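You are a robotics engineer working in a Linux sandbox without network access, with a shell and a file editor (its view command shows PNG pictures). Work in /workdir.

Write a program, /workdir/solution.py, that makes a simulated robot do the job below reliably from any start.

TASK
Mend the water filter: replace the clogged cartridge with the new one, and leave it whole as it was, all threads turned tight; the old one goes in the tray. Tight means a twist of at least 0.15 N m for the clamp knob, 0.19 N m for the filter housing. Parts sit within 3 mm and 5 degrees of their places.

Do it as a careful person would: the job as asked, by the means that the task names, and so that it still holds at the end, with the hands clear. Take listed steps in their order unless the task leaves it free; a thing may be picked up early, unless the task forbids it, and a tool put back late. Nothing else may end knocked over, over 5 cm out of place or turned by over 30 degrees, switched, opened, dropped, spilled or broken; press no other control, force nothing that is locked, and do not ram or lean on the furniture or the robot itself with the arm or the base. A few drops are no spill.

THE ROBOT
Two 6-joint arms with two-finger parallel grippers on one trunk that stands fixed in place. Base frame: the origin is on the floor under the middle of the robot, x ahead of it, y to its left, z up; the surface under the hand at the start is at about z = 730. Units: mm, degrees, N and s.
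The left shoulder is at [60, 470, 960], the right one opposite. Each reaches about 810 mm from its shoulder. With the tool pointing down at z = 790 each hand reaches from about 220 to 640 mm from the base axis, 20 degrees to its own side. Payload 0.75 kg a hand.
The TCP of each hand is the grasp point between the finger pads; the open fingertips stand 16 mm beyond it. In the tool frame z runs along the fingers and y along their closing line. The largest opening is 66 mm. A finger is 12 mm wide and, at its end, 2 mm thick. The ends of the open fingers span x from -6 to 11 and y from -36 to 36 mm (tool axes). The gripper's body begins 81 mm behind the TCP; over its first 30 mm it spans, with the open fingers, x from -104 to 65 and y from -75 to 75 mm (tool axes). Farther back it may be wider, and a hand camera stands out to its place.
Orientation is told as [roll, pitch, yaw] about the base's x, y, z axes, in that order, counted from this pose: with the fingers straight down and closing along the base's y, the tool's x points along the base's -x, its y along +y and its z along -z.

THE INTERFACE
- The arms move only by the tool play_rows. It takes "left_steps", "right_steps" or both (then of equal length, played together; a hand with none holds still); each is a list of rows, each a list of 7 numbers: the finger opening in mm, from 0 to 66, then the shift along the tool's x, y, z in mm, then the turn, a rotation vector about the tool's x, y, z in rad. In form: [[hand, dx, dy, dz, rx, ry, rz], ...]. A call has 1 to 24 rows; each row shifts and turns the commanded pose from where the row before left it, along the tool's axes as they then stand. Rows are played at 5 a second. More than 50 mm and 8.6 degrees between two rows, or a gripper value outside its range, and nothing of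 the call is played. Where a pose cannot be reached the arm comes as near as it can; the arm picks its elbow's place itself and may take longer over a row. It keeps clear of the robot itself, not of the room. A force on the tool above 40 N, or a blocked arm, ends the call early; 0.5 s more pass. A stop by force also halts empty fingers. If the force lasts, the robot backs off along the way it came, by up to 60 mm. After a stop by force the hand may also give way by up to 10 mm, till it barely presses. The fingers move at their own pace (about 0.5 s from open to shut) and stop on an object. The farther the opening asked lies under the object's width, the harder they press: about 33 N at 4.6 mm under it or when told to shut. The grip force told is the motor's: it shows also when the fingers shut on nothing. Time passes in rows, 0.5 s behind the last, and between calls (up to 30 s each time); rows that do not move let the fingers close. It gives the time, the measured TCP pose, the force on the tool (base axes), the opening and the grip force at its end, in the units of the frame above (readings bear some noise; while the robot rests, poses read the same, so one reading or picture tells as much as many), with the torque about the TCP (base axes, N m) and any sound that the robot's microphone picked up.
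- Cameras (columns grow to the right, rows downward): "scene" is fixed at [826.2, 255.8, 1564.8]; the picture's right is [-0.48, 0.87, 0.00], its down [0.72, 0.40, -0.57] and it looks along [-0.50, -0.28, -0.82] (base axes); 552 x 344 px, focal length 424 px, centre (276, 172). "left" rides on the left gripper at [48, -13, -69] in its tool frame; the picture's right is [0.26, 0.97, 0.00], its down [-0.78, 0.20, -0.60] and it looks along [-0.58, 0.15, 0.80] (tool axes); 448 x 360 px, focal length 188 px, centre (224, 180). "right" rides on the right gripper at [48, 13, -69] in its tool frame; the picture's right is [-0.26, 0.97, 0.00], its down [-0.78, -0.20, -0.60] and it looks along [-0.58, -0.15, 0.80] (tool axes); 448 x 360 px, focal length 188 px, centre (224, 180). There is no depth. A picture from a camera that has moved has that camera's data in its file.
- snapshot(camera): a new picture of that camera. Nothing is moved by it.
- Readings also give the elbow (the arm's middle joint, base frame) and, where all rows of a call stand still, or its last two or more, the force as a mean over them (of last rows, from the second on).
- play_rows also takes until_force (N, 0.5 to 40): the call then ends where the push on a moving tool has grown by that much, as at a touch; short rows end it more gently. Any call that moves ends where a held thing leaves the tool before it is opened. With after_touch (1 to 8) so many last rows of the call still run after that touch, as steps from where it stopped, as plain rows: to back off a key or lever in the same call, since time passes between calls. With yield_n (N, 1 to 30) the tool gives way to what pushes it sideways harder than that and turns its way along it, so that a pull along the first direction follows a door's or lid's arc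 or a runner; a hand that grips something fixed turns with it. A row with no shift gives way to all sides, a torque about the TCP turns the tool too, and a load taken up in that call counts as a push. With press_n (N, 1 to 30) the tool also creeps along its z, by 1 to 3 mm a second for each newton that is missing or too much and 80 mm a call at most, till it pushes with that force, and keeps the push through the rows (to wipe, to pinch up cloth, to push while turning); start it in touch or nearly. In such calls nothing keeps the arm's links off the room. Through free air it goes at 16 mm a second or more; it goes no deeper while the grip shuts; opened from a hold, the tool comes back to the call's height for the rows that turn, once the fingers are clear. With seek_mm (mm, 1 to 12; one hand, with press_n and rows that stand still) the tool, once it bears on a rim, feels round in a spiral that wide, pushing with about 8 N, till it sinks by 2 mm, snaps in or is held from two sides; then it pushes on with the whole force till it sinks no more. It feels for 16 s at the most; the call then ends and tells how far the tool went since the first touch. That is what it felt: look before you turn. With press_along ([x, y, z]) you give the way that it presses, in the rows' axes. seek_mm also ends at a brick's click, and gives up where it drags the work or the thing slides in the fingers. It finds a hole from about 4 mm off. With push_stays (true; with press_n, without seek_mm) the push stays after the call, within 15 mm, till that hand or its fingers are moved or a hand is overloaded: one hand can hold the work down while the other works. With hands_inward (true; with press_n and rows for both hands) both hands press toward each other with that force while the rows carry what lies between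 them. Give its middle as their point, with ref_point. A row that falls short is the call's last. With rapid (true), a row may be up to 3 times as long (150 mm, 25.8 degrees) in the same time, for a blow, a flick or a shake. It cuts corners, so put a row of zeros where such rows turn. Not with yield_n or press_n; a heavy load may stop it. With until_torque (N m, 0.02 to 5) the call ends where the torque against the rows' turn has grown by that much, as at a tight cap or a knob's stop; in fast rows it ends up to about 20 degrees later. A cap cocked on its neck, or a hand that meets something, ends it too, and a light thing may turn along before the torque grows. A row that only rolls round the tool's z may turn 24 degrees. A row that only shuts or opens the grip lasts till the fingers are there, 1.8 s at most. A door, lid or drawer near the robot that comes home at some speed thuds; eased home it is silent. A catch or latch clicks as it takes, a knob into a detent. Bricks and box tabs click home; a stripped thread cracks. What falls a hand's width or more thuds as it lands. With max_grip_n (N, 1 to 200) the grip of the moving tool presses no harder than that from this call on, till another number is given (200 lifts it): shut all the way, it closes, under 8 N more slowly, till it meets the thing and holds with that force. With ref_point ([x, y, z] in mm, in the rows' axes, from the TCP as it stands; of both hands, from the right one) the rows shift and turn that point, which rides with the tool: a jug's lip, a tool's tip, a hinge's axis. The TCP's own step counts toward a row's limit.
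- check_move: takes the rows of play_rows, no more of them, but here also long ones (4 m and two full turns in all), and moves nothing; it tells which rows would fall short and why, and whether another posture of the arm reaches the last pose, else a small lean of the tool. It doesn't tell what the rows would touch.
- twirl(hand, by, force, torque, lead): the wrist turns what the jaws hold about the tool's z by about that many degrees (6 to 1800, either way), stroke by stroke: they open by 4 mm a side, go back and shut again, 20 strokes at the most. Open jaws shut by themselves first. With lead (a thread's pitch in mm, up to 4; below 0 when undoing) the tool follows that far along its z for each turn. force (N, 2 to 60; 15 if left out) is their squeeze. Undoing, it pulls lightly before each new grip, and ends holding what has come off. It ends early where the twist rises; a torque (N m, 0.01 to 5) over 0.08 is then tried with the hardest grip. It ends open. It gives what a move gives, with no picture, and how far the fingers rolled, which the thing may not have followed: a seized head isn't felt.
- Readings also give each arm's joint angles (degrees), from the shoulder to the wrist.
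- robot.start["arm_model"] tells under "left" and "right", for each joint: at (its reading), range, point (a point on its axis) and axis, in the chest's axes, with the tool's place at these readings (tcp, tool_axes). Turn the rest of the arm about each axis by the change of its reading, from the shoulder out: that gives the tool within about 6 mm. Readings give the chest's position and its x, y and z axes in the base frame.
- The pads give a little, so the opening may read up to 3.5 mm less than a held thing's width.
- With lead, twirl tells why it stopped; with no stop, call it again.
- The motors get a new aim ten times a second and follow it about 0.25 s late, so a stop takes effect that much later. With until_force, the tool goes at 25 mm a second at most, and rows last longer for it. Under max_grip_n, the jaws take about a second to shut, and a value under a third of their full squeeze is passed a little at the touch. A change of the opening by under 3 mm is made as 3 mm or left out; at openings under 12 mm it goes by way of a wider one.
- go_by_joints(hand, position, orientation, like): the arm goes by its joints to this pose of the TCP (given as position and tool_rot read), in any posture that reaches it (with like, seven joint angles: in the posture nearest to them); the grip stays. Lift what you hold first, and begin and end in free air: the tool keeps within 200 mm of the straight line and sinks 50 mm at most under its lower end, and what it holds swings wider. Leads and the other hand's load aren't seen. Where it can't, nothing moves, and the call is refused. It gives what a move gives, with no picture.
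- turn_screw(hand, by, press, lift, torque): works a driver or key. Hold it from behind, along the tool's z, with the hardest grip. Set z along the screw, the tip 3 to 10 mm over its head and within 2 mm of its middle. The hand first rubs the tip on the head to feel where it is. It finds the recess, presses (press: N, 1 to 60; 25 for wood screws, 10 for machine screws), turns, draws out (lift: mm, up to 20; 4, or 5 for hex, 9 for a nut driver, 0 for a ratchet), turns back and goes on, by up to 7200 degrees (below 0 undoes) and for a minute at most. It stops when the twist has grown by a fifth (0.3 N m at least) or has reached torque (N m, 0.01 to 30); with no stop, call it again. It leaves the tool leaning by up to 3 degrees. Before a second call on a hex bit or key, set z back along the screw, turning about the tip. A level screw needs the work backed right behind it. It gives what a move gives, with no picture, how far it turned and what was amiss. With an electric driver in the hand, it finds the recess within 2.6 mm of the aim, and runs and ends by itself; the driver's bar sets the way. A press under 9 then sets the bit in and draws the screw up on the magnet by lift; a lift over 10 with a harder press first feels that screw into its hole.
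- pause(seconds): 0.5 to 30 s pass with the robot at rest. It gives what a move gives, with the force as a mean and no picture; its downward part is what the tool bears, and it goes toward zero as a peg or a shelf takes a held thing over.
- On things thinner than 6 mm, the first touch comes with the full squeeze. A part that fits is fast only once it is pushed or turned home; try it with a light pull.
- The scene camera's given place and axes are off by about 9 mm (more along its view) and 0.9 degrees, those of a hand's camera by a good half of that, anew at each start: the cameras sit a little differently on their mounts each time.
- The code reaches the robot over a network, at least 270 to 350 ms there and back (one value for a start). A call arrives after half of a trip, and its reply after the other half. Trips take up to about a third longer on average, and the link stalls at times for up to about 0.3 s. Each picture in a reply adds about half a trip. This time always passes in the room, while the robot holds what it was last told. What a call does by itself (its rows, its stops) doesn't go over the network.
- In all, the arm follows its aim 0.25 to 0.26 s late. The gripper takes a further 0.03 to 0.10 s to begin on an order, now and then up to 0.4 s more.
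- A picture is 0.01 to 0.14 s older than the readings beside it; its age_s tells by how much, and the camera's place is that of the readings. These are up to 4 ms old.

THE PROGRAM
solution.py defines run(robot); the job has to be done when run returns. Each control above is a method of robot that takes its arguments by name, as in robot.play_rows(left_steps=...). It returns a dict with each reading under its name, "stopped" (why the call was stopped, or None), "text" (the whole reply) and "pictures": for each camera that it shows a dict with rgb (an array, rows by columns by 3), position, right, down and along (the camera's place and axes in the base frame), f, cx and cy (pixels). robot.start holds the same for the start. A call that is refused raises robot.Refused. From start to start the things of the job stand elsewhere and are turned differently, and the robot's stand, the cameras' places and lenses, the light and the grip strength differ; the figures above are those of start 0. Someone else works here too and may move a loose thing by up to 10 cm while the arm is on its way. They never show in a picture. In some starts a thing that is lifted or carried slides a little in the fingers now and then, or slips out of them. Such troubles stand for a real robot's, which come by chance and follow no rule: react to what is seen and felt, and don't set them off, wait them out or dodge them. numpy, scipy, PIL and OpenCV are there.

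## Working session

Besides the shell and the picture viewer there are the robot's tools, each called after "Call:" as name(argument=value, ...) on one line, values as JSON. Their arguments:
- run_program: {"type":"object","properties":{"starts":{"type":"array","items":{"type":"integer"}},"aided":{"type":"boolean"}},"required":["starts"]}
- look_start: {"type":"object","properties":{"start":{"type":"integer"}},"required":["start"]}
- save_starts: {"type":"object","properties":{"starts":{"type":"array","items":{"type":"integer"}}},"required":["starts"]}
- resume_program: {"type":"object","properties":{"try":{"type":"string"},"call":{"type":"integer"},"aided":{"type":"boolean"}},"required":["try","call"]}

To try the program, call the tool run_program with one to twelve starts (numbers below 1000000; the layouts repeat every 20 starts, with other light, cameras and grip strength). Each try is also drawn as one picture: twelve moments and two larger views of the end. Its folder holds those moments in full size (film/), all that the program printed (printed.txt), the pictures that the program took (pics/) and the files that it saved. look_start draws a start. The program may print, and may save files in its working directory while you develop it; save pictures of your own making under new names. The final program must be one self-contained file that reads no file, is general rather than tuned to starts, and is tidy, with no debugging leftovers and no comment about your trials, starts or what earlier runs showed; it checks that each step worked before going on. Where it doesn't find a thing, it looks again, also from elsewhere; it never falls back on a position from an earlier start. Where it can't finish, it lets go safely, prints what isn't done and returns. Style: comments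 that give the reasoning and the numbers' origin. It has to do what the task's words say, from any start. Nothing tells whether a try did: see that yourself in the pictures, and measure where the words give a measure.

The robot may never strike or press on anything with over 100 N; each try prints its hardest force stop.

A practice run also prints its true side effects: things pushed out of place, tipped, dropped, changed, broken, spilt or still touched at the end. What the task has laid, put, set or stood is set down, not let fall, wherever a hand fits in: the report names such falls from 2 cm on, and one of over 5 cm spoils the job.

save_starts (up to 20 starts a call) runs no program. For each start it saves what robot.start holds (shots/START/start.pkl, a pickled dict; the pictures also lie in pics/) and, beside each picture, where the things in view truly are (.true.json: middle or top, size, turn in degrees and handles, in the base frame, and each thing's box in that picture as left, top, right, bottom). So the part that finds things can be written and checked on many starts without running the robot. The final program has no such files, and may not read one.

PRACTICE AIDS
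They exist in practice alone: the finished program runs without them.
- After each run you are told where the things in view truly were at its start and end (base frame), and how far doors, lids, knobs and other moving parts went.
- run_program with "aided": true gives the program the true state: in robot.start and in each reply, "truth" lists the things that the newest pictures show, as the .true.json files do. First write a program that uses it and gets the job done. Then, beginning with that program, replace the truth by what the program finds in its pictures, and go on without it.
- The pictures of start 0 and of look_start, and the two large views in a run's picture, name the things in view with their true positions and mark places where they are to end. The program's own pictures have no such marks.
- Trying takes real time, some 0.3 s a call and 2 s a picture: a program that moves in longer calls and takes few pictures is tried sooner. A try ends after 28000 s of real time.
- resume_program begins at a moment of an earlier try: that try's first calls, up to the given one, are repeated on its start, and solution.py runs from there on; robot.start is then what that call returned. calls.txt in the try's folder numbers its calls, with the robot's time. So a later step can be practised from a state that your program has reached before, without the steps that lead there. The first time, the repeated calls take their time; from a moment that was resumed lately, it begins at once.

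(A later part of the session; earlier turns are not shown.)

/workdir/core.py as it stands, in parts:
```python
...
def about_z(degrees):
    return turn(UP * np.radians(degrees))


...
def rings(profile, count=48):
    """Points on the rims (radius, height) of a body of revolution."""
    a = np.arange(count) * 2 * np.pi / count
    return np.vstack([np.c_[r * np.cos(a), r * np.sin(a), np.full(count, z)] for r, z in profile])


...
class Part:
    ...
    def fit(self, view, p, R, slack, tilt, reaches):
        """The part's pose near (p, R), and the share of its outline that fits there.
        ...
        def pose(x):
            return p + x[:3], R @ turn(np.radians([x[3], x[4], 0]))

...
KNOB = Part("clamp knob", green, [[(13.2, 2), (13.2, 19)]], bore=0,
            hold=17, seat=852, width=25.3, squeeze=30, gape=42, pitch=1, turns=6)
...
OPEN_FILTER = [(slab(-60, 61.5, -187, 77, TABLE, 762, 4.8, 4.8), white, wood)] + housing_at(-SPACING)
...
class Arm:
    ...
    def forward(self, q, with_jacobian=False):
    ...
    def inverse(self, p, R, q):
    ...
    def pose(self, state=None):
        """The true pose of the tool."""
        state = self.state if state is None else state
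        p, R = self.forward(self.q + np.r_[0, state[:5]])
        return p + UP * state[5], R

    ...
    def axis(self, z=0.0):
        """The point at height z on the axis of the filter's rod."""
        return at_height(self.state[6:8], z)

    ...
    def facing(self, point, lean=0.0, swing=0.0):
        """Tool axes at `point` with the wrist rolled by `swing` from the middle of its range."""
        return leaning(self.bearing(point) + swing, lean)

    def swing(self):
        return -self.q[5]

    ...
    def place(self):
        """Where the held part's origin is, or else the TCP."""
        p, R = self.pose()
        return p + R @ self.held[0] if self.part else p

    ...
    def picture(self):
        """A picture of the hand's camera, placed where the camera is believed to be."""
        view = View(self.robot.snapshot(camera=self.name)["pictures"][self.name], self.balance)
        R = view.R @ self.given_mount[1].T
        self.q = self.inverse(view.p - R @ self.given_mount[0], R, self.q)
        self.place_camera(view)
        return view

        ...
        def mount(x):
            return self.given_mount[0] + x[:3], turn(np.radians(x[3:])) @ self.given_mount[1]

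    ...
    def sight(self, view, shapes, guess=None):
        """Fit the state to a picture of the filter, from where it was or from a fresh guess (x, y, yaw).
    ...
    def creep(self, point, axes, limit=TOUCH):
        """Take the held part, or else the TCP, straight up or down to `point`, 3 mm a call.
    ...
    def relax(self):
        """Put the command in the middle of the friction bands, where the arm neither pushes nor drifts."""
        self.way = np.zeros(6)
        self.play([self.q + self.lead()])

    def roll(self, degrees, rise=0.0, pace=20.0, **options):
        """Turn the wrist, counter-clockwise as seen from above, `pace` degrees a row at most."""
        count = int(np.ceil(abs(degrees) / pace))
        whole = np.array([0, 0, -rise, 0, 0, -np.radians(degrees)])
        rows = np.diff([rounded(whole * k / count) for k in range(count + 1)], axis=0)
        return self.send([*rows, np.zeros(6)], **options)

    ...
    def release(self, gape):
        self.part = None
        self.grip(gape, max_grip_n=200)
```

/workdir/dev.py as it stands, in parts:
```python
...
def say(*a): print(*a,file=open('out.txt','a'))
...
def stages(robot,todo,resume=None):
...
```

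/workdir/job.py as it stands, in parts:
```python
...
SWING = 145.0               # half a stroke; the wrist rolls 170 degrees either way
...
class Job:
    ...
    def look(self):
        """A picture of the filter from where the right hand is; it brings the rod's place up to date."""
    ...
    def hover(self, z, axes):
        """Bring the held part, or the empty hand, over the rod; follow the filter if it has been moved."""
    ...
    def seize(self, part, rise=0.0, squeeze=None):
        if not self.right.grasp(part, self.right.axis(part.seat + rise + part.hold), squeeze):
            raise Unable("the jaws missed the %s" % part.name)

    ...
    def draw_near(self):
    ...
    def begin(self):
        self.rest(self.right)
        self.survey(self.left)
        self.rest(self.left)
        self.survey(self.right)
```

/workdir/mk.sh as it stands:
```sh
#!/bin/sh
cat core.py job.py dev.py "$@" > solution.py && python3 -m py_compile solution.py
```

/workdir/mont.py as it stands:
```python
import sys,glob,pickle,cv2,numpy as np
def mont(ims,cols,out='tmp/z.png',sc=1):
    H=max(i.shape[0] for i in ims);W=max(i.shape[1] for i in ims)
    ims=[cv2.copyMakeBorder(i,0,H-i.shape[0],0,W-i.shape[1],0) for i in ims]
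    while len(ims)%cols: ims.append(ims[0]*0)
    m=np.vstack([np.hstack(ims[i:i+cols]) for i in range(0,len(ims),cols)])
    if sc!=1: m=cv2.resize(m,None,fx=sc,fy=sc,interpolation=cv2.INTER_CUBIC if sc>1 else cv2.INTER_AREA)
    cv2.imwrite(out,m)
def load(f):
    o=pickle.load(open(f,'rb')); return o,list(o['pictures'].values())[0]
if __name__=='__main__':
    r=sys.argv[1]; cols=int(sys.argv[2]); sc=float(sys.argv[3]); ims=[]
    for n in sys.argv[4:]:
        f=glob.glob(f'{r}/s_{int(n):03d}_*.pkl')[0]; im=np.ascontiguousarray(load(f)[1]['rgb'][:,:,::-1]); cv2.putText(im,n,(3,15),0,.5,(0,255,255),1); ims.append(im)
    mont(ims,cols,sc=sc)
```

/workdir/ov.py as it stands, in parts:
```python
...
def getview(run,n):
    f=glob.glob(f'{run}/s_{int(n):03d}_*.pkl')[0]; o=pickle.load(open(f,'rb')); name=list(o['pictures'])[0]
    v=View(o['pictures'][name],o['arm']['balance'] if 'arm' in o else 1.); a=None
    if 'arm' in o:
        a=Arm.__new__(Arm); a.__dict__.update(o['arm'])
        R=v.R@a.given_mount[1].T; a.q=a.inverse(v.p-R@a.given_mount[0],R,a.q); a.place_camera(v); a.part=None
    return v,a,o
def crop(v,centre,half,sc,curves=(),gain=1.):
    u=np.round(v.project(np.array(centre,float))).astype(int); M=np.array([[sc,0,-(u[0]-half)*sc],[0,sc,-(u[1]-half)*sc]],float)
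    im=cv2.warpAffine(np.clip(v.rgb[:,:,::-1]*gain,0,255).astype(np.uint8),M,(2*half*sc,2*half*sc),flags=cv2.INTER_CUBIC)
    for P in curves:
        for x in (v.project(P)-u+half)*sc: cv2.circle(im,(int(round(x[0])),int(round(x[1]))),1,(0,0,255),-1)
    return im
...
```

```bash
cd /workdir && sed -n '/===== b/,/===== e/p' runs/016_start4/out.txt | cut -c1-300
```

```text
===== b job.draw_near(); tr(log,"filter housing")
   move [38.0, 38.0, -24.0] err [-0.9 -0.1 -1.1] [-0.0, -0.07, -0.01, 0.05, -0.23, -0.09] [ 1.  1.  1. -1. -1.  1.]
22 look True 283 [0.71, -0.21, -2.05, 1.32, -1.24, 6.34, 489.85, -33.35, 0.37]
   creep to 876.4 worst [1.1 0.9 3.1 4.1] [[0.3, -0.3, -1.9, 2.1], [0.1, -0.3, -0.2, 0.1], [-0.1, -0.2, -0.0, 0.4], [0.3, -0.6, 1.7, 2.1], [0.7, -0.3, 1.4, 2.5]] [[-0.07, -1.51, -0.25, -0.12, -0.7, -0.14], [0.18, 0.16, 0.8, 0.15, 0.03, 0.21]]
40 slide r p [481.9 -44.4 876.7] r [  0.3 -16.   43.2] F [12.7 20.9  0.9] T [-0.51, -0.09, 0.2] w 55.4 g 32.4  
41 slide r p [475.4 -60.5 876.8] r [  0.8 -16.3  44. ] F [10.6 25.4 -0.6] T [-0.48, -0.15, 0.32] w 55.2 g 32.4  
42 slide r p [476.9 -90.  876.7] r [  1.  -15.9  42.8] F [ 3.9 14.7  0.4] T [-0.08, -0.18, 0.0] w 55.2 g 31.7  
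43 slide r p [ 475.7 -111.8  877. ] r [  1.1 -16.1  43. ] F [ 6.6 21.7  0.2] T [-0.22, 0.03, 0.14] w 55.2 g 31.7  
44 slide r p [ 475.1 -134.   876.8] r [  1.3 -16.4  43.2] F [ 6.4 24.8  0.6] T [-0.57, -0.08, 0.09] w 54.9 g 31.2  
   move [0.0, 0.0, 45.0] err [-1.2 -0.1 -3.3] [-0.02, -0.14, -0.38, 0.09, 0.23, -0.24] [ 0. -1. -1. -1.  1.  1.]
48 look True 276 [0.6, -0.0, -2.15, 1.29, -1.28, 5.6, 474.21, -133.18, 0.22]
   TRUE filter housing [475.0, -127.0, 824.0] -90.0 0
   TRUE filter housing [475.0, -227.0, 824.0] -90.0 0
STATE b call 49 t 84.1
===== c job.take_out(HOUSING); tr(log,"filter housing")
   move [1.0, 2.0, -7.0] err [1.7 0.  3.3] [0.05, 0.09, 0.49, -0.15, -0.12, -0.1] [-1.  1. -1.  1.  1.  1.]
53 look True 226 [0.4, 0.08, -2.34, 0.67, -0.83, 5.55, 473.61, -134.25, -0.17]
   creep to 876.5 worst [1.9 1.1 2.5 3.4] [[-1.1, -0.5, -1.3, 0.8], [0.4, 0.1, 1.0, 2.9], [0.7, 0.2, 2.5, 3.4], [0.5, 0.3, 1.0, 2.4], [0.7, 0.1, 1.5, 2.6]] [[-0.15, -1.48, -0.28, -0.06, -0.48, -0.14], [0.09, 0.42, 0.56, 0.12, 0.14, 0.14]]
71 undo 1 r p [ 474.5 -133.2  879.5] r [  -0.4    0.1 -176.4] F [-2.  -1.6 -1.3] T [0.59, 0.04, -0.07] w 54.9 g 33.1  
74 look True 188 [0.39, -0.1, -2.35, 0.83, -0.81, 3.57, 473.32, -134.33, 0.0]
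   off [-0.1  1.2 -0.1]
76 undo 2 r p [ 475.2 -133.1  880.8] r [  -0.5    0.2 -175.7] F [2.7 1.1 1.4] T [0.58, -0.04, -0.06] w 56.6 g 33.2  
79 look True 193 [0.38, -0.11, -2.36, 0.87, -0.8, 3.49, 473.32, -134.42, 0.05]
   off [-0.4 -0.   0.4]
81 undo 3 r p [ 473.6 -132.8  884.6] r [  -0.2    0.  -175.3] F [-0.4  0.2  4.4] T [0.53, -0.18, -0.09] w 56.3 g 32.7  
84 look True 184 [0.38, -0.11, -2.39, 0.85, -0.8, 3.52, 472.94, -134.27, 0.19]
   off [-0.   0.3 -0.4]
86 undo 4 r p [ 475.1 -132.9  886.1] r [  -0.2    0.3 -175.5] F [-0.6  0.6 -0.2] T [0.28, -0.21, -0.06] w 55.2 g 32.2  
   creep to 898.4 worst [1.7 0.1 5.5 4. ] [[1.3, -0.1, 5.5, -2.9], [1.6, -0.0, 3.0, -3.8], [1.7, 0.0, 0.2, -1.9], [-0.5, -0.1, -0.1, -4.0]] [[-0.14, -1.31, -0.06, -0.11, -0.45, -0.11], [0.12, 0.47, 0.62, 0.1, 0.24, 0.22]]
   creep to 986.0 worst [1.8 1.4 6.  5.6] [[0.1, 1.3, 1.2, -4.4], [0.0, 0.4, 0.4, -3.4], [0.7, 0.4, -0.7, -4.1], [0.8, 0.3, 0.7, -5.2], [0.6, -0.5, 1.0, -5.6]] [[-0.16, -2.0, -0.13, 0.0, -0.5, -0.26], [0.12, 0.18, 0.6, 0.09, 0.05, 0.02]]
   move [0.0, 0.0, 17.0] err [ 0.3 -0.2  0.5] [0.02, -0.31, 0.66, 0.0, -0.49, -0.06] [-1.  1. -1.  1.  1. -1.]
   move [-145.0, -196.0, -1.0] err [-1.3  0.   3. ] [0.19, 1.11, -0.56, -0.3, 0.59, 0.55] [-1. -1.  1.  1. -1.  1.]
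   move [1.0, 1.0, -130.0] err [ 0.7 -0.1  2.2] [0.15, 0.5, -0.12, -0.28, 0.2, -0.25] [-1.  1.  1. -1. -1.  1.]
   hold housing share 0.60 [0.84, -0.06, 0.15] tilt [0.5 1.4 0. ]
   move [0.0, -0.0, -22.0] err [-0.3  0.5  0.6] [0.04, 0.16, -0.07, -0.26, -0.02, 0.11] [ 1.  1.  1. -1. -1.  1.]
   creep blocked at 841.0 [[-0.3, 0.8, 1.0, 3.1], [-0.1, 0.9, -0.0, 2.8], [-0.9, 0.7, -0.5, 2.5], [-0.9, 0.2, 0.3, 2.2], [-0.2, 0.1, 1.2, 8.0]] [[-0.07, -1.43, -0.02, -0.56, -0.15, -0.12], [0.18, 0.72, 0.17, -0.08, -0.02, 0.5]]
   move [0.0, 0.0, 40.0] err [-1.1 -0.2  1.4] [0.01, 0.65, -0.48, 0.04, 0.35, -0.26] [ 0. -1. -1.  0.  1.  0.]
   TRUE filter housing [329.0, -326.0, 790.0] -170.0 0
   TRUE filter housing [475.0, -227.0, 824.0] -90.0 0
STATE c call 135 t 212.8
===== d job.take_out(KNOB)
   move [0.0, 0.0, 24.0] err [-0.4 -0.3  0.6] [0.18, 0.26, -0.17, -0.21, 0.11, 0.23] [ 0. -1. -1.  0.  1.  0.]
   move [143.0, 196.0, -1.0] err [ 0.7 -0.3 -2.5] [-0.11, -0.4, 0.23, 0.39, 0.01, -0.26] [ 1.  1. -1. -1.  1.  1.]
   move [-1.0, -0.0, -6.0] err [ 0.6 -0.1 -0.7] [-0.1, -0.35, 0.51, 0.29, -0.38, -0.18] [-1.  1.  1.  1. -1. -1.]
141 look True 216 [0.39, -0.1, -2.43, 0.79, -0.76, 3.64, 473.08, -134.42, 0.09]
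   creep to 869.3 worst [1.2 1.3 1.6 3.3] [[-0.2, -0.1, 0.9, 2.4], [-0.1, -0.3, 1.2, 2.7], [0.1, -0.5, 0.7, 3.3], [0.2, -0.5, 1.2, 2.5], [-0.3, -0.2, 0.3, 3.0]] [[-0.13, -1.12, -0.14, -0.26, -0.24, -0.18], [0.1, 0.65, 0.3, 0.15, 0.12, 0.12]]
154 undo 1 r p [ 469.9 -132.6  870.3] r [   0.    -0.4 -176.3] F [-6.1 -2.7  4.4] T [0.19, -0.18, -0.12] w 25.8 g 33.2  
157 look True 198 [0.28, -0.36, -2.54, 1.08, -0.74, 0.89, 470.63, -134.2, 0.92]
   off [ 1.6 -0.2 -1.2]
159 undo 2 r p [ 470.7 -132.6  869.1] r [  -0.    -0.1 -175.2] F [-0.8  1.   3.9] T [0.12, -0.25, -0.04] w 25.8 g 32.8  
162 look True 203 [0.28, -0.36, -2.6, 1.09, -0.71, 0.59, 469.84, -134.3, 1.17]
   off [ 1.3 -0.4 -1.2]
164 undo 3 r p [ 470.3 -132.4  869.9] r [   0.1   -0.2 -175.4] F [0.6 4.2 6.8] T [-0.08, 0.02, -0.05] w 25.8 g 33.2  
167 look True 192 [0.28, -0.36, -2.62, 1.1, -0.71, 0.62, 469.43, -134.46, 1.35]
   off [ 2.5  0.2 -0.8]
   move [-2.0, -0.0, 13.0] err [-1.2  0.6 -7.3] [-0.06, -0.78, -0.02, -0.01, -0.0, -0.09] [ 1. -1. -1.  1.  1.  1.]
   creep to 869.8 worst [0.7 1.1 1.6 2.3] [[0.7, 1.1, -0.7, 2.3], [0.1, -0.7, -1.6, 1.7]] [[-0.09, -1.17, -0.05, -0.33, -0.44, -0.09], [0.11, 0.49, 0.6, 0.01, 0.06, 0.2]]
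173 undo 4 r p [ 464.1 -132.1  869.3] r [   0.3   -1.1 -175.2] F [-2.5  0.6  8.7] T [-0.11, 0.09, -0.04] w 25.8 g 33.0  
176 look True 201 [0.28, -0.36, -2.63, 1.12, -0.7, 0.39, 464.23, -133.94, 3.14]
   off [ 3.6 -1.1 -3.1]
   move [-4.0, 1.0, 15.0] err [-2.2 -0.3 -7.8] [0.01, -0.86, 0.01, 0.07, -0.3, 0.36] [ 1. -1.  1.  0.  1.  1.]
   creep to 867.6 worst [1.4 0.1 4.6 1.8] [[-0.3, 0.0, -2.9, 1.8], [-1.4, 0.1, -4.6, 1.5]] [[-0.1, -1.17, -0.11, -0.31, -0.28, -0.09], [0.11, 0.49, 0.4, 0.07, 0.0, 0.2]]
182 undo 5 r p [ 455. -132.  868.] r [   0.5   -1.5 -175. ] F [-6.5 -1.4  1.4] T [-0.2, 0.25, 0.04] w 24.9 g 33.2  
185 look True 201 [0.29, -0.36, -2.63, 1.13, -0.71, 0.61, 455.2, -134.06, 6.21]
   off [ 6.5 -1.3 -4.1]
   move [-7.0, 1.0, 16.0] err [-1.2  0.4 -8.8] [-0.1, -1.1, 0.23, 0.15, -0.24, 0.06] [ 1. -1.  1.  1.  1.  1.]
   creep to 869.1 worst [0.6 0.4 3.9 2.3] [[0.6, 0.4, -1.8, 1.7], [-0.3, 0.2, -3.9, 2.3]] [[-0.15, -1.66, -0.06, -0.3, -0.35, -0.09], [0.1, 0.2, 0.56, 0.12, -0.11, 0.19]]
191 undo 6 r p [ 448.1 -131.6  870. ] r [   0.5   -1.2 -174.3] F [-3.6  0.6  4.6] T [-0.05, 0.1, -0.06] w 24.9 g 32.9  
194 look True 198 [0.29, -0.36, -2.63, 1.15, -0.71, 0.65, 448.74, -133.61, 8.33]
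   off [ 4.9 -1.  -3.1]
   move [-5.0, 1.0, 15.0] err [-0.6  0.1 -2.8] [-0.05, -0.28, -0.05, 0.08, 0.01, 0.16] [ 1. -1.  1.  1.  1.  1.]
   creep to 875.2 worst [1.4 1.3 2.  2.3] [[-1.3, 0.3, -2.0, 1.5], [-1.4, -0.3, -0.2, 1.1], [-1.0, -1.3, 1.8, 1.7], [0.6, 0.8, 1.4, 2.3]] [[-0.11, -1.71, -0.13, -0.28, -0.41, 0.05], [0.11, 0.35, 0.33, 0.03, -0.12, 0.24]]
202 undo 7 r p [ 447.8 -131.5  875.9] r [  -0.1    0.1 -174.2] F [3.5 4.6 5.4] T [-0.3, 0.24, -0.03] w 24.6 g 33.0  
205 look True 201 [0.34, -0.38, -2.65, 1.07, -0.78, 1.31, 447.63, -133.53, 8.82]
   off [1.  1.7 2.9]
   move [-1.0, -2.0, 9.0] err [ 0.6 -0.4 -2.8] [-0.01, -0.39, 0.15, 0.13, 0.11, 0.27] [-1. -1. -1.  1.  1.  1.]
   creep to 877.0 worst [1.2 0.6 3.4 2. ] [[-1.2, -0.6, -3.4, 1.8], [-0.8, -0.3, -1.4, 1.6], [-0.8, 0.5, 0.4, -1.1], [0.5, 0.6, 2.4, 2.0]] [[-0.13, -1.65, -0.24, -0.26, -0.07, 0.11], [0.08, 0.56, -0.02, 0.11, 0.02, 0.24]]
213 undo 8 r p [ 444.8 -131.   877.9] r [   0.    -0.1 -174.1] F [-5.3 -3.1  0.5] T [0.04, -0.05, -0.04] w 24.9 g 32.6  
   creep to 887.4 worst [0.7 0.6 2.5 4.2] [[-0.4, -0.1, -2.5, -4.2], [-0.2, -0.0, -1.7, -4.0], [0.7, -0.6, -1.3, -4.1], [0.0, -0.3, -0.2, -4.0]] [[-0.14, -2.03, -0.05, -0.13, -0.12, 0.01], [0.05, 0.44, 0.03, 0.21, -0.13, 0.23]]
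   creep to 887.5 worst [0.4 1.1 0.5 0.1] [[0.4, 1.1, 0.5, -0.1]] [[-0.15, -2.04, -0.03, -0.17, -0.15, 0.0], [0.05, 0.43, 0.1, 0.09, -0.14, 0.23]]
   move [0.0, 0.0, 19.0] err [ 1.6 -0.4 -0.6] [0.07, -0.34, 0.47, -0.05, -0.08, 0.04] [-1. -1. -1.  1.  1. -1.]
   move [-125.0, -44.0, 1.0] err [ 1.2 -0.8  5.5] [0.04, 0.69, 0.16, 0.17, -0.09, -0.02] [ 1. -1.  1.  1. -1.  1.]
   move [-1.0, -0.0, -130.0] err [1.2 0.2 2.9] [-0.07, 0.44, -0.04, 0.11, 0.06, 0.12] [ 1.  1.  1.  1. -1. -1.]
   hold clamp knob share 0.58 [0.61, -0.12, 3.7] tilt [-0.1  0.4  0. ]
   move [-0.0, -1.0, -22.0] err [-4.  -0.  -1.3] [-0.06, -0.08, -0.23, 0.2, -0.57, -0.18] [ 1.  1.  1.  1. -1.  1.]
   creep blocked at 745.1 [[0.2, -0.9, 0.2, 3.3], [0.5, -0.4, 0.0, 3.1], [2.1, 0.5, 1.0, 2.8], [1.2, 0.0, 1.9, 6.8], [1.9, -0.1, 4.6, 14.0]] [[-0.07, -1.66, 0.07, -0.19, -0.29, -0.09], [0.11, 0.84, 0.17, 0.31, -0.21, 0.15]]
   move [0.0, 0.0, 33.0] err [ 2.3 -0.8  2.2] [0.08, 0.35, -0.08, 0.11, 0.53, 0.07] [ 0. -1. -1.  0.  1.  0.]
STATE d call 234 t 381.0
===== e job.take_out(PLATE)
```

```bash
cd /workdir && cat > x.py <<'E'
T='''
def stroke(off,dz,n):
    r.release(KNOB.gape); r.roll(-SWING-r.swing()); axes=r.facing(r.axis(),swing=-SWING)
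    job.hover(900,axes); pt=r.axis(KNOB.seat+KNOB.hold+dz)+off
    r.creep(pt,axes); r.relax(); a=r.axis()
    def sh(t): say(t,'hand-rod0',r.place()-a,'cmd-meas',r.command[0]-r.forward(r.q)[0],'F',np.array(r.force),'T',r.reply['right_wrist_torque'],'w',r.width, 'e',np.round(r.inverse(*r.command,r.q)-r.q,2).tolist())
    sh('open'); job.seize(KNOB,dz); sh('shut')
    for k in range(n):
        r.roll(290/n,rise=.8/n); sh('roll %d'%(290*(k+1)/n))
    r.release(KNOB.gape); sh('open'); r.roll(-290); job.look(); sh('back'); say('   rod moved',r.axis()-a)
stroke(np.array([-1.2,-1,0]),0,8)
stroke(np.array([-1.2,-1,0]),1,1)
stroke(np.array([2.4,2,0]),2,8)
'''
def run(robot):
    stages(robot,[('t',T)],resume='016_start4/state_c.pkl')
E
./mk.sh x.py
```

```text
(no output)
```

Call:
resume_program(try="016_start4", call=135, aided=true)

```text
start 4: the program ran to its end; ended at 313 s after 73 calls; force stops 0; side effects: none; picture: runs/017_start4/film.png
truly, at the start (base frame, mm): water filter base middle [490.0, -105.0, 828.0], turned -90.0 degrees; new cartridge middle [475.0, 120.0, 774.0], turned -90.0 degrees; seal plate middle [490.0, -28.0, 844.0], turned -90.0 degrees; carbon block middle [490.0, -128.0, 800.0], turned -90.0 degrees; seal plate middle [490.0, -128.0, 844.0], turned -90.0 degrees; filter housing middle [490.0, -28.0, 824.0], turned -90.0 degrees; filter housing middle [490.0, -128.0, 824.0], turned -90.0 degrees; clogged cartridge middle [490.0, -28.0, 800.0], turned -90.0 degrees; filter scrap top [500.0, 290.0, 734.0], turned -94.0 degrees; cartridge board middle [475.0, 120.0, 734.0], turned -90.0 degrees; tray middle [500.0, 290.0, 746.0], turned -94.0 degrees
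truly, at the end (base frame, mm): water filter base middle [469.0, -203.0, 828.0], turned -86.0 degrees; new cartridge middle [475.0, 120.0, 774.0], turned -90.0 degrees; seal plate middle [464.0, -126.0, 844.0], turned -86.0 degrees; carbon block middle [470.0, -226.0, 800.0], turned -86.0 degrees; seal plate middle [470.0, -226.0, 844.0], turned -86.0 degrees; clamp knob middle [463.0, -126.0, 864.0], turned 54.0 degrees; filter housing middle [329.0, -326.0, 790.0], turned -170.0 degrees; filter housing middle [470.0, -226.0, 824.0], turned -86.0 degrees; clogged cartridge middle [464.0, -126.0, 800.0], turned -86.0 degrees; filter scrap top [500.0, 290.0, 734.0], turned -94.0 degrees; cartridge board middle [475.0, 120.0, 734.0], turned -90.0 degrees; tray middle [500.0, 290.0, 746.0], turned -94.0 degrees
```

```bash
cd /workdir && grep -v "move \[" runs/017_start4/out.txt | cut -c1-200
```

```text
===== t 
def stroke(off,dz,n):
    r.release(KNOB.gape); r.roll(-SWI
141 look True 217 [0.37, -0.14, -2.43, 0.86, -0.76, 3.48, 473.37, -134.33, 0.07]
   creep to 870.9 worst [2.1 1.2 5.8 3.2] [[-0.9, -1.2, -0.2, 1.2], [-0.1, 0.2, 0.0, 1.1], [-0.8, 0.3, 0.9, 0.5], [0.6, -0.0, 1.6, 1.3], [1.0, -0.2, 1.9, 2.4]] [[-0.05, -1.12, -0.26, -0.34, -0.21, -0.
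open hand-rod0 [ -0.7  -0.5 872.4] cmd-meas [0.8 0.1 1.4] F [-6.9 -6.1 -1.8] T [0.17, -0.14, 0.0] w 42.0 e [-0.01, -0.33, 0.34, -0.1, -0.53, 0.07]
shut hand-rod0 [  1.5  -0.4 869. ] cmd-meas [-1.1  1.   1.1] F [6.2 2.8 3.6] T [-0.2, 0.27, -0.01] w 25.8 e [0.14, -0.25, 0.26, 0.04, -0.19, 0.09]
roll 36 hand-rod0 [  2.3  -0.5 869.2] cmd-meas [-2.5  1.1  1. ] F [ 0.1 -0.4  0.3] T [0.02, -0.11, -0.08] w 25.8 e [0.22, -0.31, 0.37, 0.09, -0.03, -0.35]
roll 72 hand-rod0 [  2.1   0.3 869.2] cmd-meas [-2.8 -0.1  1.1] F [8.8 6.9 1.1] T [-0.42, 0.28, -0.03] w 25.8 e [0.19, -0.25, 0.24, -0.05, 0.41, -0.12]
roll 108 hand-rod0 [  1.7   1.6 869.4] cmd-meas [-2.5 -1.9  0.9] F [7.4 5.7 0. ] T [0.05, 0.19, -0.03] w 25.8 e [0.06, -0.29, 0.33, -0.16, 0.56, -0.54]
roll 145 hand-rod0 [  0.8   2.8 869.5] cmd-meas [-1.4 -3.7  0.9] F [9.3 7.8 1.2] T [0.02, 0.29, -0.06] w 25.8 e [-0.13, -0.38, 0.5, -0.23, 0.46, -0.25]
roll 181 hand-rod0 [ -0.1   3.5 869.5] cmd-meas [ 0.  -4.7  1. ] F [4.5 5.1 2.2] T [0.3, 0.09, -0.08] w 25.8 e [-0.27, -0.34, 0.41, -0.36, 0.44, -0.64]
roll 217 hand-rod0 [ -1.2   3.3 869.7] cmd-meas [ 1.7 -4.5  0.9] F [-3.3  1.6  0.1] T [0.26, -0.35, -0.04] w 25.8 e [-0.3, -0.27, 0.31, -0.54, 0.14, -0.25]
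roll 253 hand-rod0 [ -1.9   2.7 869.5] cmd-meas [ 2.8 -3.5  1.2] F [-0.7  1.9  6.7] T [0.23, -0.02, -0.04] w 25.8 e [-0.3, -0.32, 0.34, -0.52, -0.31, -0.54]
roll 290 hand-rod0 [ -1.9   1.9 869.6] cmd-meas [ 3.  -2.2  1.3] F [-1.5 -0.1  3.2] T [0.17, 0.02, -0.04] w 25.8 e [-0.27, -0.36, 0.41, -0.34, -0.67, -0.31]
open hand-rod0 [ -1.5   0.2 873.4] cmd-meas [ 1.6 -0.5  1.2] F [-5.3 -3.3 -0.7] T [0.08, -0.02, -0.04] w 41.7 e [-0.13, -0.32, 0.37, -0.05, -0.62, -0.25]
165 look True 201 [0.29, -0.4, -2.54, 1.11, -0.75, 0.6, 471.28, -134.02, 0.72]
back hand-rod0 [ -1.1   0.2 872.6] cmd-meas [ 1.8 -0.5  1.1] F [-0.4 -0.7 -0.4] T [0.0, -0.1, 0.0] w 41.7 e [-0.17, -0.09, -0.05, 0.02, -0.19, 0.23]
   rod moved [-2.1  0.3  0. ]
169 look True 223 [0.28, -0.4, -2.55, 1.11, -0.74, 0.65, 471.48, -134.19, 0.84]
   creep to 872.9 worst [0.8 1.5 2.9 2.5] [[0.1, 0.2, -1.5, 2.2], [-0.6, -0.4, -2.1, 2.3], [-0.8, -1.3, -0.0, 0.9], [-0.4, 1.2, 2.5, 2.4], [0.1, -0.1, 2.9, 1.8]] [[-0.09, -1.16, -0.37, -0.18, -0.44, 0
open hand-rod0 [ -1.   -1.5 871.7] cmd-meas [0.7 0.7 4.9] F [5.3 4.3 0.5] T [-0.2, 0.17, 0.02] w 41.7 e [0.01, -0.39, -0.25, 0.0, 0.22, 0.03]
shut hand-rod0 [  1.1  -0.3 870. ] cmd-meas [-0.9  1.6  5.2] F [-2.8 -2.6 -0.1] T [0.0, -0.34, -0.02] w 25.8 e [0.18, -0.45, -0.21, 0.03, 0.37, 0.1]
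roll 290 hand-rod0 [ -7.3   2.5 871.2] cmd-meas [ 9.2 -3.2  4.8] F [-12.5  -6.2   4.7] T [-0.03, -0.15, -0.06] w 25.8 e [-0.66, -0.47, -0.1, -0.64, -1.1, -0.13]
open hand-rod0 [ -1.7  -0.3 872.5] cmd-meas [ 1.4 -0.5  4.8] F [3.3 3.3 0.3] T [-0.15, 0.21, -0.01] w 41.7 e [-0.1, -0.46, -0.11, -0.11, 0.12, 0.04]
183 look True 211 [0.29, -0.4, -2.57, 1.12, -0.74, 0.74, 462.31, -133.39, 3.84]
back hand-rod0 [ -2.4  -0.3 874.3] cmd-meas [ 2.1 -0.6  3.1] F [ 0.6 -0.3  0.1] T [0.01, -0.02, 0.03] w 41.7 e [-0.18, -0.24, -0.18, -0.03, -0.02, 0.25]
   rod moved [-9.2  0.8  0. ]
187 look True 214 [0.27, -0.41, -2.58, 1.15, -0.72, 0.44, 462.56, -133.23, 3.8]
   creep to 871.5 worst [1.3 1.3 1.9 2.7] [[-0.1, 0.3, 1.4, 2.6], [-0.7, 1.3, -0.6, 2.4], [-1.3, 0.3, -1.9, 1.0], [-0.1, 0.0, 0.6, 2.0], [1.0, -0.3, 0.5, 2.7]] [[-0.07, -1.48, -0.22, -0.2, -0.55, -0.1
open hand-rod0 [  3.2   2.1 871.1] cmd-meas [1.1 0.7 4.6] F [3.8 3.7 0.1] T [-0.13, 0.09, -0.02] w 41.7 e [0.02, -0.46, -0.07, -0.1, -0.07, -0.03]
shut hand-rod0 [  1.4  -0.4 871. ] cmd-meas [ 2.  -0.   4.8] F [2.4 3.5 2.2] T [-0.13, 0.13, -0.03] w 25.8 e [-0.07, -0.46, -0.11, -0.19, -0.08, -0.09]
roll 36 hand-rod0 [  2.8  -0.3 871. ] cmd-meas [ 2.7 -0.   4.9] F [-5.2 -3.6  1.7] T [0.04, -0.4, -0.06] w 25.8 e [-0.18, -0.42, -0.21, -0.02, -0.12, -0.25]
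roll 72 hand-rod0 [  4.1   0.4 871.2] cmd-meas [3.  0.6 4.8] F [-8.6 -5.6 -0.1] T [0.26, -0.36, -0.07] w 25.8 e [-0.15, -0.4, -0.22, -0.02, -0.28, -0.32]
roll 108 hand-rod0 [  4.2   1.8 871.2] cmd-meas [3.5 1.2 4.9] F [-10.7  -8.   -0.2] T [0.03, -0.27, -0.05] w 25.8 e [-0.14, -0.42, -0.19, -0.02, -0.54, -0.28]
roll 145 hand-rod0 [  3.7   3.1 871.4] cmd-meas [3.2 1.9 4.8] F [-5.3 -3.1  0.8] T [-0.27, -0.1, -0.03] w 25.8 e [-0.13, -0.4, -0.21, 0.17, -0.57, -0.36]
roll 181 hand-rod0 [  2.6   4.  871.3] cmd-meas [2.5 2.1 5. ] F [-7.9 -6.6 -0.8] T [-0.26, -0.19, 0.0] w 25.8 e [-0.05, -0.52, -0.03, 0.15, -0.66, -0.03]
roll 217 hand-rod0 [  1.3   3.8 871.6] cmd-meas [1.7 2.1 4.9] F [2.2 0.6 4.8] T [-0.36, 0.26, 0.01] w 25.8 e [0.02, -0.52, -0.0, 0.09, -0.53, -0.22]
roll 253 hand-rod0 [  0.2   2.9 871.8] cmd-meas [1.3 1.7 4.8] F [-0.1  0.5  0.9] T [-0.26, 0.21, -0.01] w 25.8 e [-0.02, -0.59, 0.15, 0.2, -0.54, -0.6]
roll 290 hand-rod0 [ -0.2   1.6 871.8] cmd-meas [1.2 1.  4.9] F [-8.9 -8.1  0.2] T [0.02, -0.22, -0.04] w 25.8 e [-0.08, -0.63, 0.2, 0.22, -0.44, -0.62]
open hand-rod0 [  3.2   2.  871.8] cmd-meas [1.1 0.8 4.7] F [-3.3 -3.4 -2.3] T [0.05, -0.1, -0.02] w 41.7 e [-0.06, -0.63, 0.23, 0.13, -0.43, -0.18]
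208 look True 196 [0.27, -0.43, -2.61, 1.19, -0.72, 0.25, 462.5, -133.55, 3.81]
back hand-rod0 [  1.8   2.9 872.3] cmd-meas [ 2.5 -0.2  4.1] F [1.6 1.  1. ] T [-0.13, 0.17, 0.01] w 41.7 e [-0.21, -0.39, -0.08, 0.04, -0.24, -0.02]
   rod moved [-0.1 -0.3  0. ]
STATE t call 208 t 312.0
```

```bash
cd /workdir && cat ov.py && ls runs/017_start4/*.pkl && cat > an15.py <<'E'
from ov import *
import glob,sys
np.set_printoptions(precision=2,suppress=True,linewidth=200)
for run in sys.argv[1:]:
  for f in sorted(glob.glob(run+'/s_*_right.pkl')):
    o=pickle.load(open(f,'rb'))
    print(f[-14:],[ (t['name'],t['centre']) for t in o.get('truth',[]) if t['name']=='clamp knob'], list(o['pictures']['right'].keys()) if 0 else '')
E
python3 an15.py runs/017_start4; ls runs/017_start4/pics | head
```

```text
import pickle,glob,cv2,numpy as np
from core import *
from mont import mont
np.set_printoptions(precision=2,suppress=True,linewidth=200)
def getview(run,n):
    f=glob.glob(f'{run}/s_{int(n):03d}_*.pkl')[0]; o=pickle.load(open(f,'rb')); name=list(o['pictures'])[0]
    v=View(o['pictures'][name],o['arm']['balance'] if 'arm' in o else 1.); a=None
    if 'arm' in o:
        a=Arm.__new__(Arm); a.__dict__.update(o['arm'])
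        R=v.R@a.given_mount[1].T; a.q=a.inverse(v.p-R@a.given_mount[0],R,a.q); a.place_camera(v); a.part=None
    return v,a,o
def crop(v,centre,half,sc,curves=(),gain=1.):
    u=np.round(v.project(np.array(centre,float))).astype(int); M=np.array([[sc,0,-(u[0]-half)*sc],[0,sc,-(u[1]-half)*sc]],float)
    im=cv2.warpAffine(np.clip(v.rgb[:,:,::-1]*gain,0,255).astype(np.uint8),M,(2*half*sc,2*half*sc),flags=cv2.INTER_CUBIC)
    for P in curves:
        for x in (v.project(P)-u+half)*sc: cv2.circle(im,(int(round(x[0])),int(round(x[1]))),1,(0,0,255),-1)
    return im
exec(open('/workdir/dev.py').read()); np.set_printoptions(precision=2,suppress=True,linewidth=200)
runs/017_start4/log.pkl
runs/017_start4/s_141_right.pkl
runs/017_start4/s_165_right.pkl
runs/017_start4/s_169_right.pkl
runs/017_start4/s_183_right.pkl
runs/017_start4/s_187_right.pkl
runs/017_start4/s_208_right.pkl
runs/017_start4/start.pkl
runs/017_start4/state_t.pkl
_141_right.pkl [('clamp knob', [475.0, -127.0, 861.0])] 
_165_right.pkl [('clamp knob', [472.0, -127.0, 862.0])] 
_169_right.pkl [('clamp knob', [472.0, -127.0, 862.0])] 
_183_right.pkl [('clamp knob', [463.0, -126.0, 863.0])] 
_187_right.pkl [('clamp knob', [463.0, -126.0, 863.0])] 
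_208_right.pkl [('clamp knob', [463.0, -126.0, 864.0])] 
162_right.json
162_right.png
169_right.json
169_right.png
196_right.json
196_right.png
200_right.json
200_right.png
215_right.json
215_right.png
```

```bash
cd /workdir && cat > an15.py <<'E'
from ov import *
ims=[]
for n,dz in ((141,0),(165,.8),(169,.8),(183,1.6),(208,2.4)):
    v,a,o=getview('runs/017_start4',n); p,R=a.pose()
    state=a.state
    ok=a.sight(v,OPEN_FILTER); p,R=a.pose()
    g=a.axis(KNOB.seat+KNOB.hold+dz)
    pl,ax,sh=KNOB.fit(v,g,np.eye(3),6.,.3,(8,5,3,2))
    print(n,'state',a.state,'knob fit - axis',pl-g,'share %.2f'%sh,'in tool',R.T@(pl-p),'axis in tool',R.T@(g-p))
    cur=[rings([(13.2,852+dz),(13.2,871+dz)])+a.axis(0),rings([(19.5,840),(20,836),(20,790)])+a.axis(0),rings([(28.7,884),(28.6,764)])+a.axis(0)-about_z(a.state[8])[:,1]*100]
    ims.append(crop(v,a.axis(850),75,3,cur))
cv2.imwrite('tmp/z.png',np.hstack(ims[:4]))
print(a.mount[0],a.given_mount[0])
E
python3 an15.py
```

```text
141 state [   0.37   -0.14   -2.43    0.86   -0.76    3.48  473.37 -134.33    0.07] knob fit - axis [ 0.87  0.96 -0.23] share 0.84 in tool [ 0.92  1.94 31.87] axis in tool [-0.24  1.36 31.64]
165 state [   0.29   -0.4    -2.54    1.11   -0.75    0.6   471.28 -134.02    0.72] knob fit - axis [ 0.48  1.07 -0.25] share 0.69 in tool [ 1.01 -0.85  3.02] axis in tool [-0.15 -1.02  2.76]
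169 state [   0.28   -0.4    -2.55    1.11   -0.74    0.65  471.48 -134.19    0.84] knob fit - axis [ 0.61  0.97 -0.23] share 0.79 in tool [ 2.78  2.92 22.06] axis in tool [ 1.67  2.59 21.85]
183 state [   0.28   -0.4    -2.55    1.11   -0.74    0.65  471.48 -134.19    0.84] knob fit - axis [-8.53  1.72 -0.85] share 0.64 in tool [ 0.26 -6.43  4.42] axis in tool [0.86 2.25 3.62]
208 state [   0.27   -0.43   -2.61    1.19   -0.72    0.25  462.5  -133.55    3.81] knob fit - axis [ 0.47  1.27 -0.57] share 0.73 in tool [-2.21 -0.85  1.44] axis in tool [-3.55 -0.98  0.88]
[ 43.31  12.45 -72.21] [ 48.53  13.41 -68.04]
```

```bash
cd /workdir && cat > x.py <<'E'
T='''
for z in (915,878):
    axes=r.facing(r.axis(),swing=-SWING)
    if z>900: job.hover(z,axes)
    else: r.roll(-290); r.creep(r.axis(z),axes)
    r.relax()
    for k in range(5):
        if k: r.roll(72.5)
        r.picture(); say('PIC',log.n,z,r.swing())
'''
def run(robot):
    stages(robot,[('a','job.begin()'),('b','job.draw_near()'),('t',T)])
E
./mk.sh x.py
```

```text
(no output)
```

Call:
run_program(starts=[4,5,6,10], aided=true)

```text
start 4: the program ran to its end; ended at 200 s after 119 calls; force stops 0; side effects: none; picture: runs/018_start4/film.png
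truly, at the start (base frame, mm): water filter base middle [490.0, -105.0, 828.0], turned -90.0 degrees; new cartridge middle [475.0, 120.0, 774.0], turned -90.0 degrees; seal plate middle [490.0, -28.0, 844.0], turned -90.0 degrees; carbon block middle [490.0, -128.0, 800.0], turned -90.0 degrees; seal plate middle [490.0, -128.0, 844.0], turned -90.0 degrees; filter housing middle [490.0, -28.0, 824.0], turned -90.0 degrees; filter housing middle [490.0, -128.0, 824.0], turned -90.0 degrees; clogged cartridge middle [490.0, -28.0, 800.0], turned -90.0 degrees; filter scrap top [500.0, 290.0, 734.0], turned -94.0 degrees; cartridge board middle [475.0, 120.0, 734.0], turned -90.0 degrees; tray middle [500.0, 290.0, 746.0], turned -94.0 degrees
truly, at the end (base frame, mm): water filter base middle [478.0, -213.0, 828.0], turned -90.0 degrees; new cartridge middle [475.0, 120.0, 774.0], turned -90.0 degrees; seal plate middle [478.0, -136.0, 844.0], turned -90.0 degrees; carbon block middle [478.0, -236.0, 800.0], turned -90.0 degrees; seal plate middle [478.0, -236.0, 844.0], turned -90.0 degrees; filter housing middle [478.0, -136.0, 824.0], turned -90.0 degrees; filter housing middle [478.0, -236.0, 824.0], turned -90.0 degrees; clogged cartridge middle [478.0, -136.0, 800.0], turned -90.0 degrees; filter scrap top [500.0, 290.0, 734.0], turned -94.0 degrees; cartridge board middle [475.0, 120.0, 734.0], turned -90.0 degrees; tray middle [500.0, 290.0, 746.0], turned -94.0 degrees

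start 5: the program ran to its end; ended at 65 s after 37 calls; force stops 0; side effects: none; picture: runs/018_start5/film.png
truly, at the start (base frame, mm): water filter base middle [483.0, -227.0, 828.0], turned -92.0 degrees; new cartridge middle [475.0, 20.0, 774.0], turned -90.0 degrees; seal plate middle [486.0, -150.0, 844.0], turned -92.0 degrees; carbon block middle [482.0, -250.0, 800.0], turned -92.0 degrees; seal plate middle [482.0, -250.0, 844.0], turned -92.0 degrees; filter housing middle [486.0, -150.0, 824.0], turned -92.0 degrees; filter housing middle [482.0, -250.0, 824.0], turned -92.0 degrees; clogged cartridge middle [486.0, -150.0, 800.0], turned -92.0 degrees; filter scrap top [498.0, 185.0, 734.0], turned -89.0 degrees; cartridge board middle [475.0, 20.0, 734.0], turned -90.0 degrees; tray middle [498.0, 185.0, 746.0], turned -89.0 degrees
truly, at the end (base frame, mm): water filter base middle [483.0, -227.0, 828.0], turned -92.0 degrees; new cartridge middle [475.0, 20.0, 774.0], turned -90.0 degrees; seal plate middle [486.0, -150.0, 844.0], turned -92.0 degrees; carbon block middle [482.0, -250.0, 800.0], turned -92.0 degrees; seal plate middle [482.0, -250.0, 844.0], turned -92.0 degrees; filter housing middle [486.0, -150.0, 824.0], turned -92.0 degrees; filter housing middle [482.0, -250.0, 824.0], turned -92.0 degrees; clogged cartridge middle [486.0, -150.0, 800.0], turned -92.0 degrees; filter scrap top [498.0, 185.0, 734.0], turned -89.0 degrees; cartridge board middle [475.0, 20.0, 734.0], turned -90.0 degrees; tray middle [498.0, 185.0, 746.0], turned -89.0 degrees
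w_near
    self.slide_filter(target)
    ~~~~~~~~~~~~~~~~~^^^^^^^^
  File "solution.py", line 929, in slide_filter
    self.seize(part)
    ~~~~~~~~~~^^^^^^
  File "solution.py", line 863, in seize
    raise Unable("the jaws missed the %s" % part.name)
<run_path>.Unable: the jaws missed the housing

start 6: the program ran to its end; ended at 68 s after 40 calls; force stops 0; side effects: none; picture: runs/018_start6/film.png
truly, at the start (base frame, mm): water filter base middle [482.0, -220.0, 828.0], turned -92.0 degrees; new cartridge middle [475.0, 20.0, 774.0], turned -90.0 degrees; seal plate middle [485.0, -143.0, 844.0], turned -92.0 degrees; carbon block middle [482.0, -243.0, 800.0], turned -92.0 degrees; seal plate middle [482.0, -243.0, 844.0], turned -92.0 degrees; filter housing middle [485.0, -143.0, 824.0], turned -92.0 degrees; filter housing middle [482.0, -243.0, 824.0], turned -92.0 degrees; clogged cartridge middle [485.0, -143.0, 800.0], turned -92.0 degrees; filter scrap top [500.0, 170.0, 734.0], turned -90.0 degrees; cartridge board middle [475.0, 20.0, 734.0], turned -90.0 degrees; tray middle [500.0, 170.0, 746.0], turned -90.0 degrees
truly, at the end (base frame, mm): water filter base middle [482.0, -220.0, 828.0], turned -92.0 degrees; new cartridge middle [475.0, 20.0, 774.0], turned -90.0 degrees; seal plate middle [485.0, -143.0, 844.0], turned -92.0 degrees; carbon block middle [482.0, -243.0, 800.0], turned -92.0 degrees; seal plate middle [482.0, -243.0, 844.0], turned -92.0 degrees; filter housing middle [485.0, -143.0, 824.0], turned -92.0 degrees; filter housing middle [482.0, -243.0, 824.0], turned -92.0 degrees; clogged cartridge middle [485.0, -143.0, 800.0], turned -92.0 degrees; filter scrap top [500.0, 170.0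, 734.0], turned -90.0 degrees; cartridge board middle [475.0, 20.0, 734.0], turned -90.0 degrees; tray middle [500.0, 170.0, 746.0], turned -90.0 degrees
w_near
    self.slide_filter(target)
    ~~~~~~~~~~~~~~~~~^^^^^^^^
  File "solution.py", line 929, in slide_filter
    self.seize(part)
    ~~~~~~~~~~^^^^^^
  File "solution.py", line 863, in seize
    raise Unable("the jaws missed the %s" % part.name)
<run_path>.Unable: the jaws missed the housing

start 10: the program ran to its end; ended at 69 s after 38 calls; force stops 0; side effects: none; picture: runs/018_start10/film.png
truly, at the start (base frame, mm): water filter base middle [490.0, -205.0, 828.0], turned -90.0 degrees; new cartridge middle [475.0, 20.0, 774.0], turned -90.0 degrees; seal plate middle [490.0, -128.0, 844.0], turned -90.0 degrees; carbon block middle [490.0, -228.0, 800.0], turned -90.0 degrees; seal plate middle [490.0, -228.0, 844.0], turned -90.0 degrees; filter housing middle [490.0, -128.0, 824.0], turned -90.0 degrees; filter housing middle [490.0, -228.0, 824.0], turned -90.0 degrees; clogged cartridge middle [490.0, -128.0, 800.0], turned -90.0 degrees; filter scrap top [500.0, 170.0, 734.0], turned -90.0 degrees; cartridge board middle [475.0, 20.0, 734.0], turned -90.0 degrees; tray middle [500.0, 170.0, 746.0], turned -90.0 degrees
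truly, at the end (base frame, mm): water filter base middle [490.0, -205.0, 828.0], turned -90.0 degrees; new cartridge middle [475.0, 20.0, 774.0], turned -90.0 degrees; seal plate middle [490.0, -128.0, 844.0], turned -90.0 degrees; carbon block middle [490.0, -228.0, 800.0], turned -90.0 degrees; seal plate middle [490.0, -228.0, 844.0], turned -90.0 degrees; filter housing middle [490.0, -128.0, 824.0], turned -90.0 degrees; filter housing middle [490.0, -228.0, 824.0], turned -90.0 degrees; clogged cartridge middle [490.0, -128.0, 800.0], turned -90.0 degrees; filter scrap top [500.0, 170.0, 734.0], turned -90.0 degrees; cartridge board middle [475.0, 20.0, 734.0], turned -90.0 degrees; tray middle [500.0, 170.0, 746.0], turned -90.0 degrees
w_near
    self.slide_filter(target)
    ~~~~~~~~~~~~~~~~~^^^^^^^^
  File "solution.py", line 929, in slide_filter
    self.seize(part)
    ~~~~~~~~~~^^^^^^
  File "solution.py", line 863, in seize
    raise Unable("the jaws missed the %s" % part.name)
<run_path>.Unable: the jaws missed the housing
```

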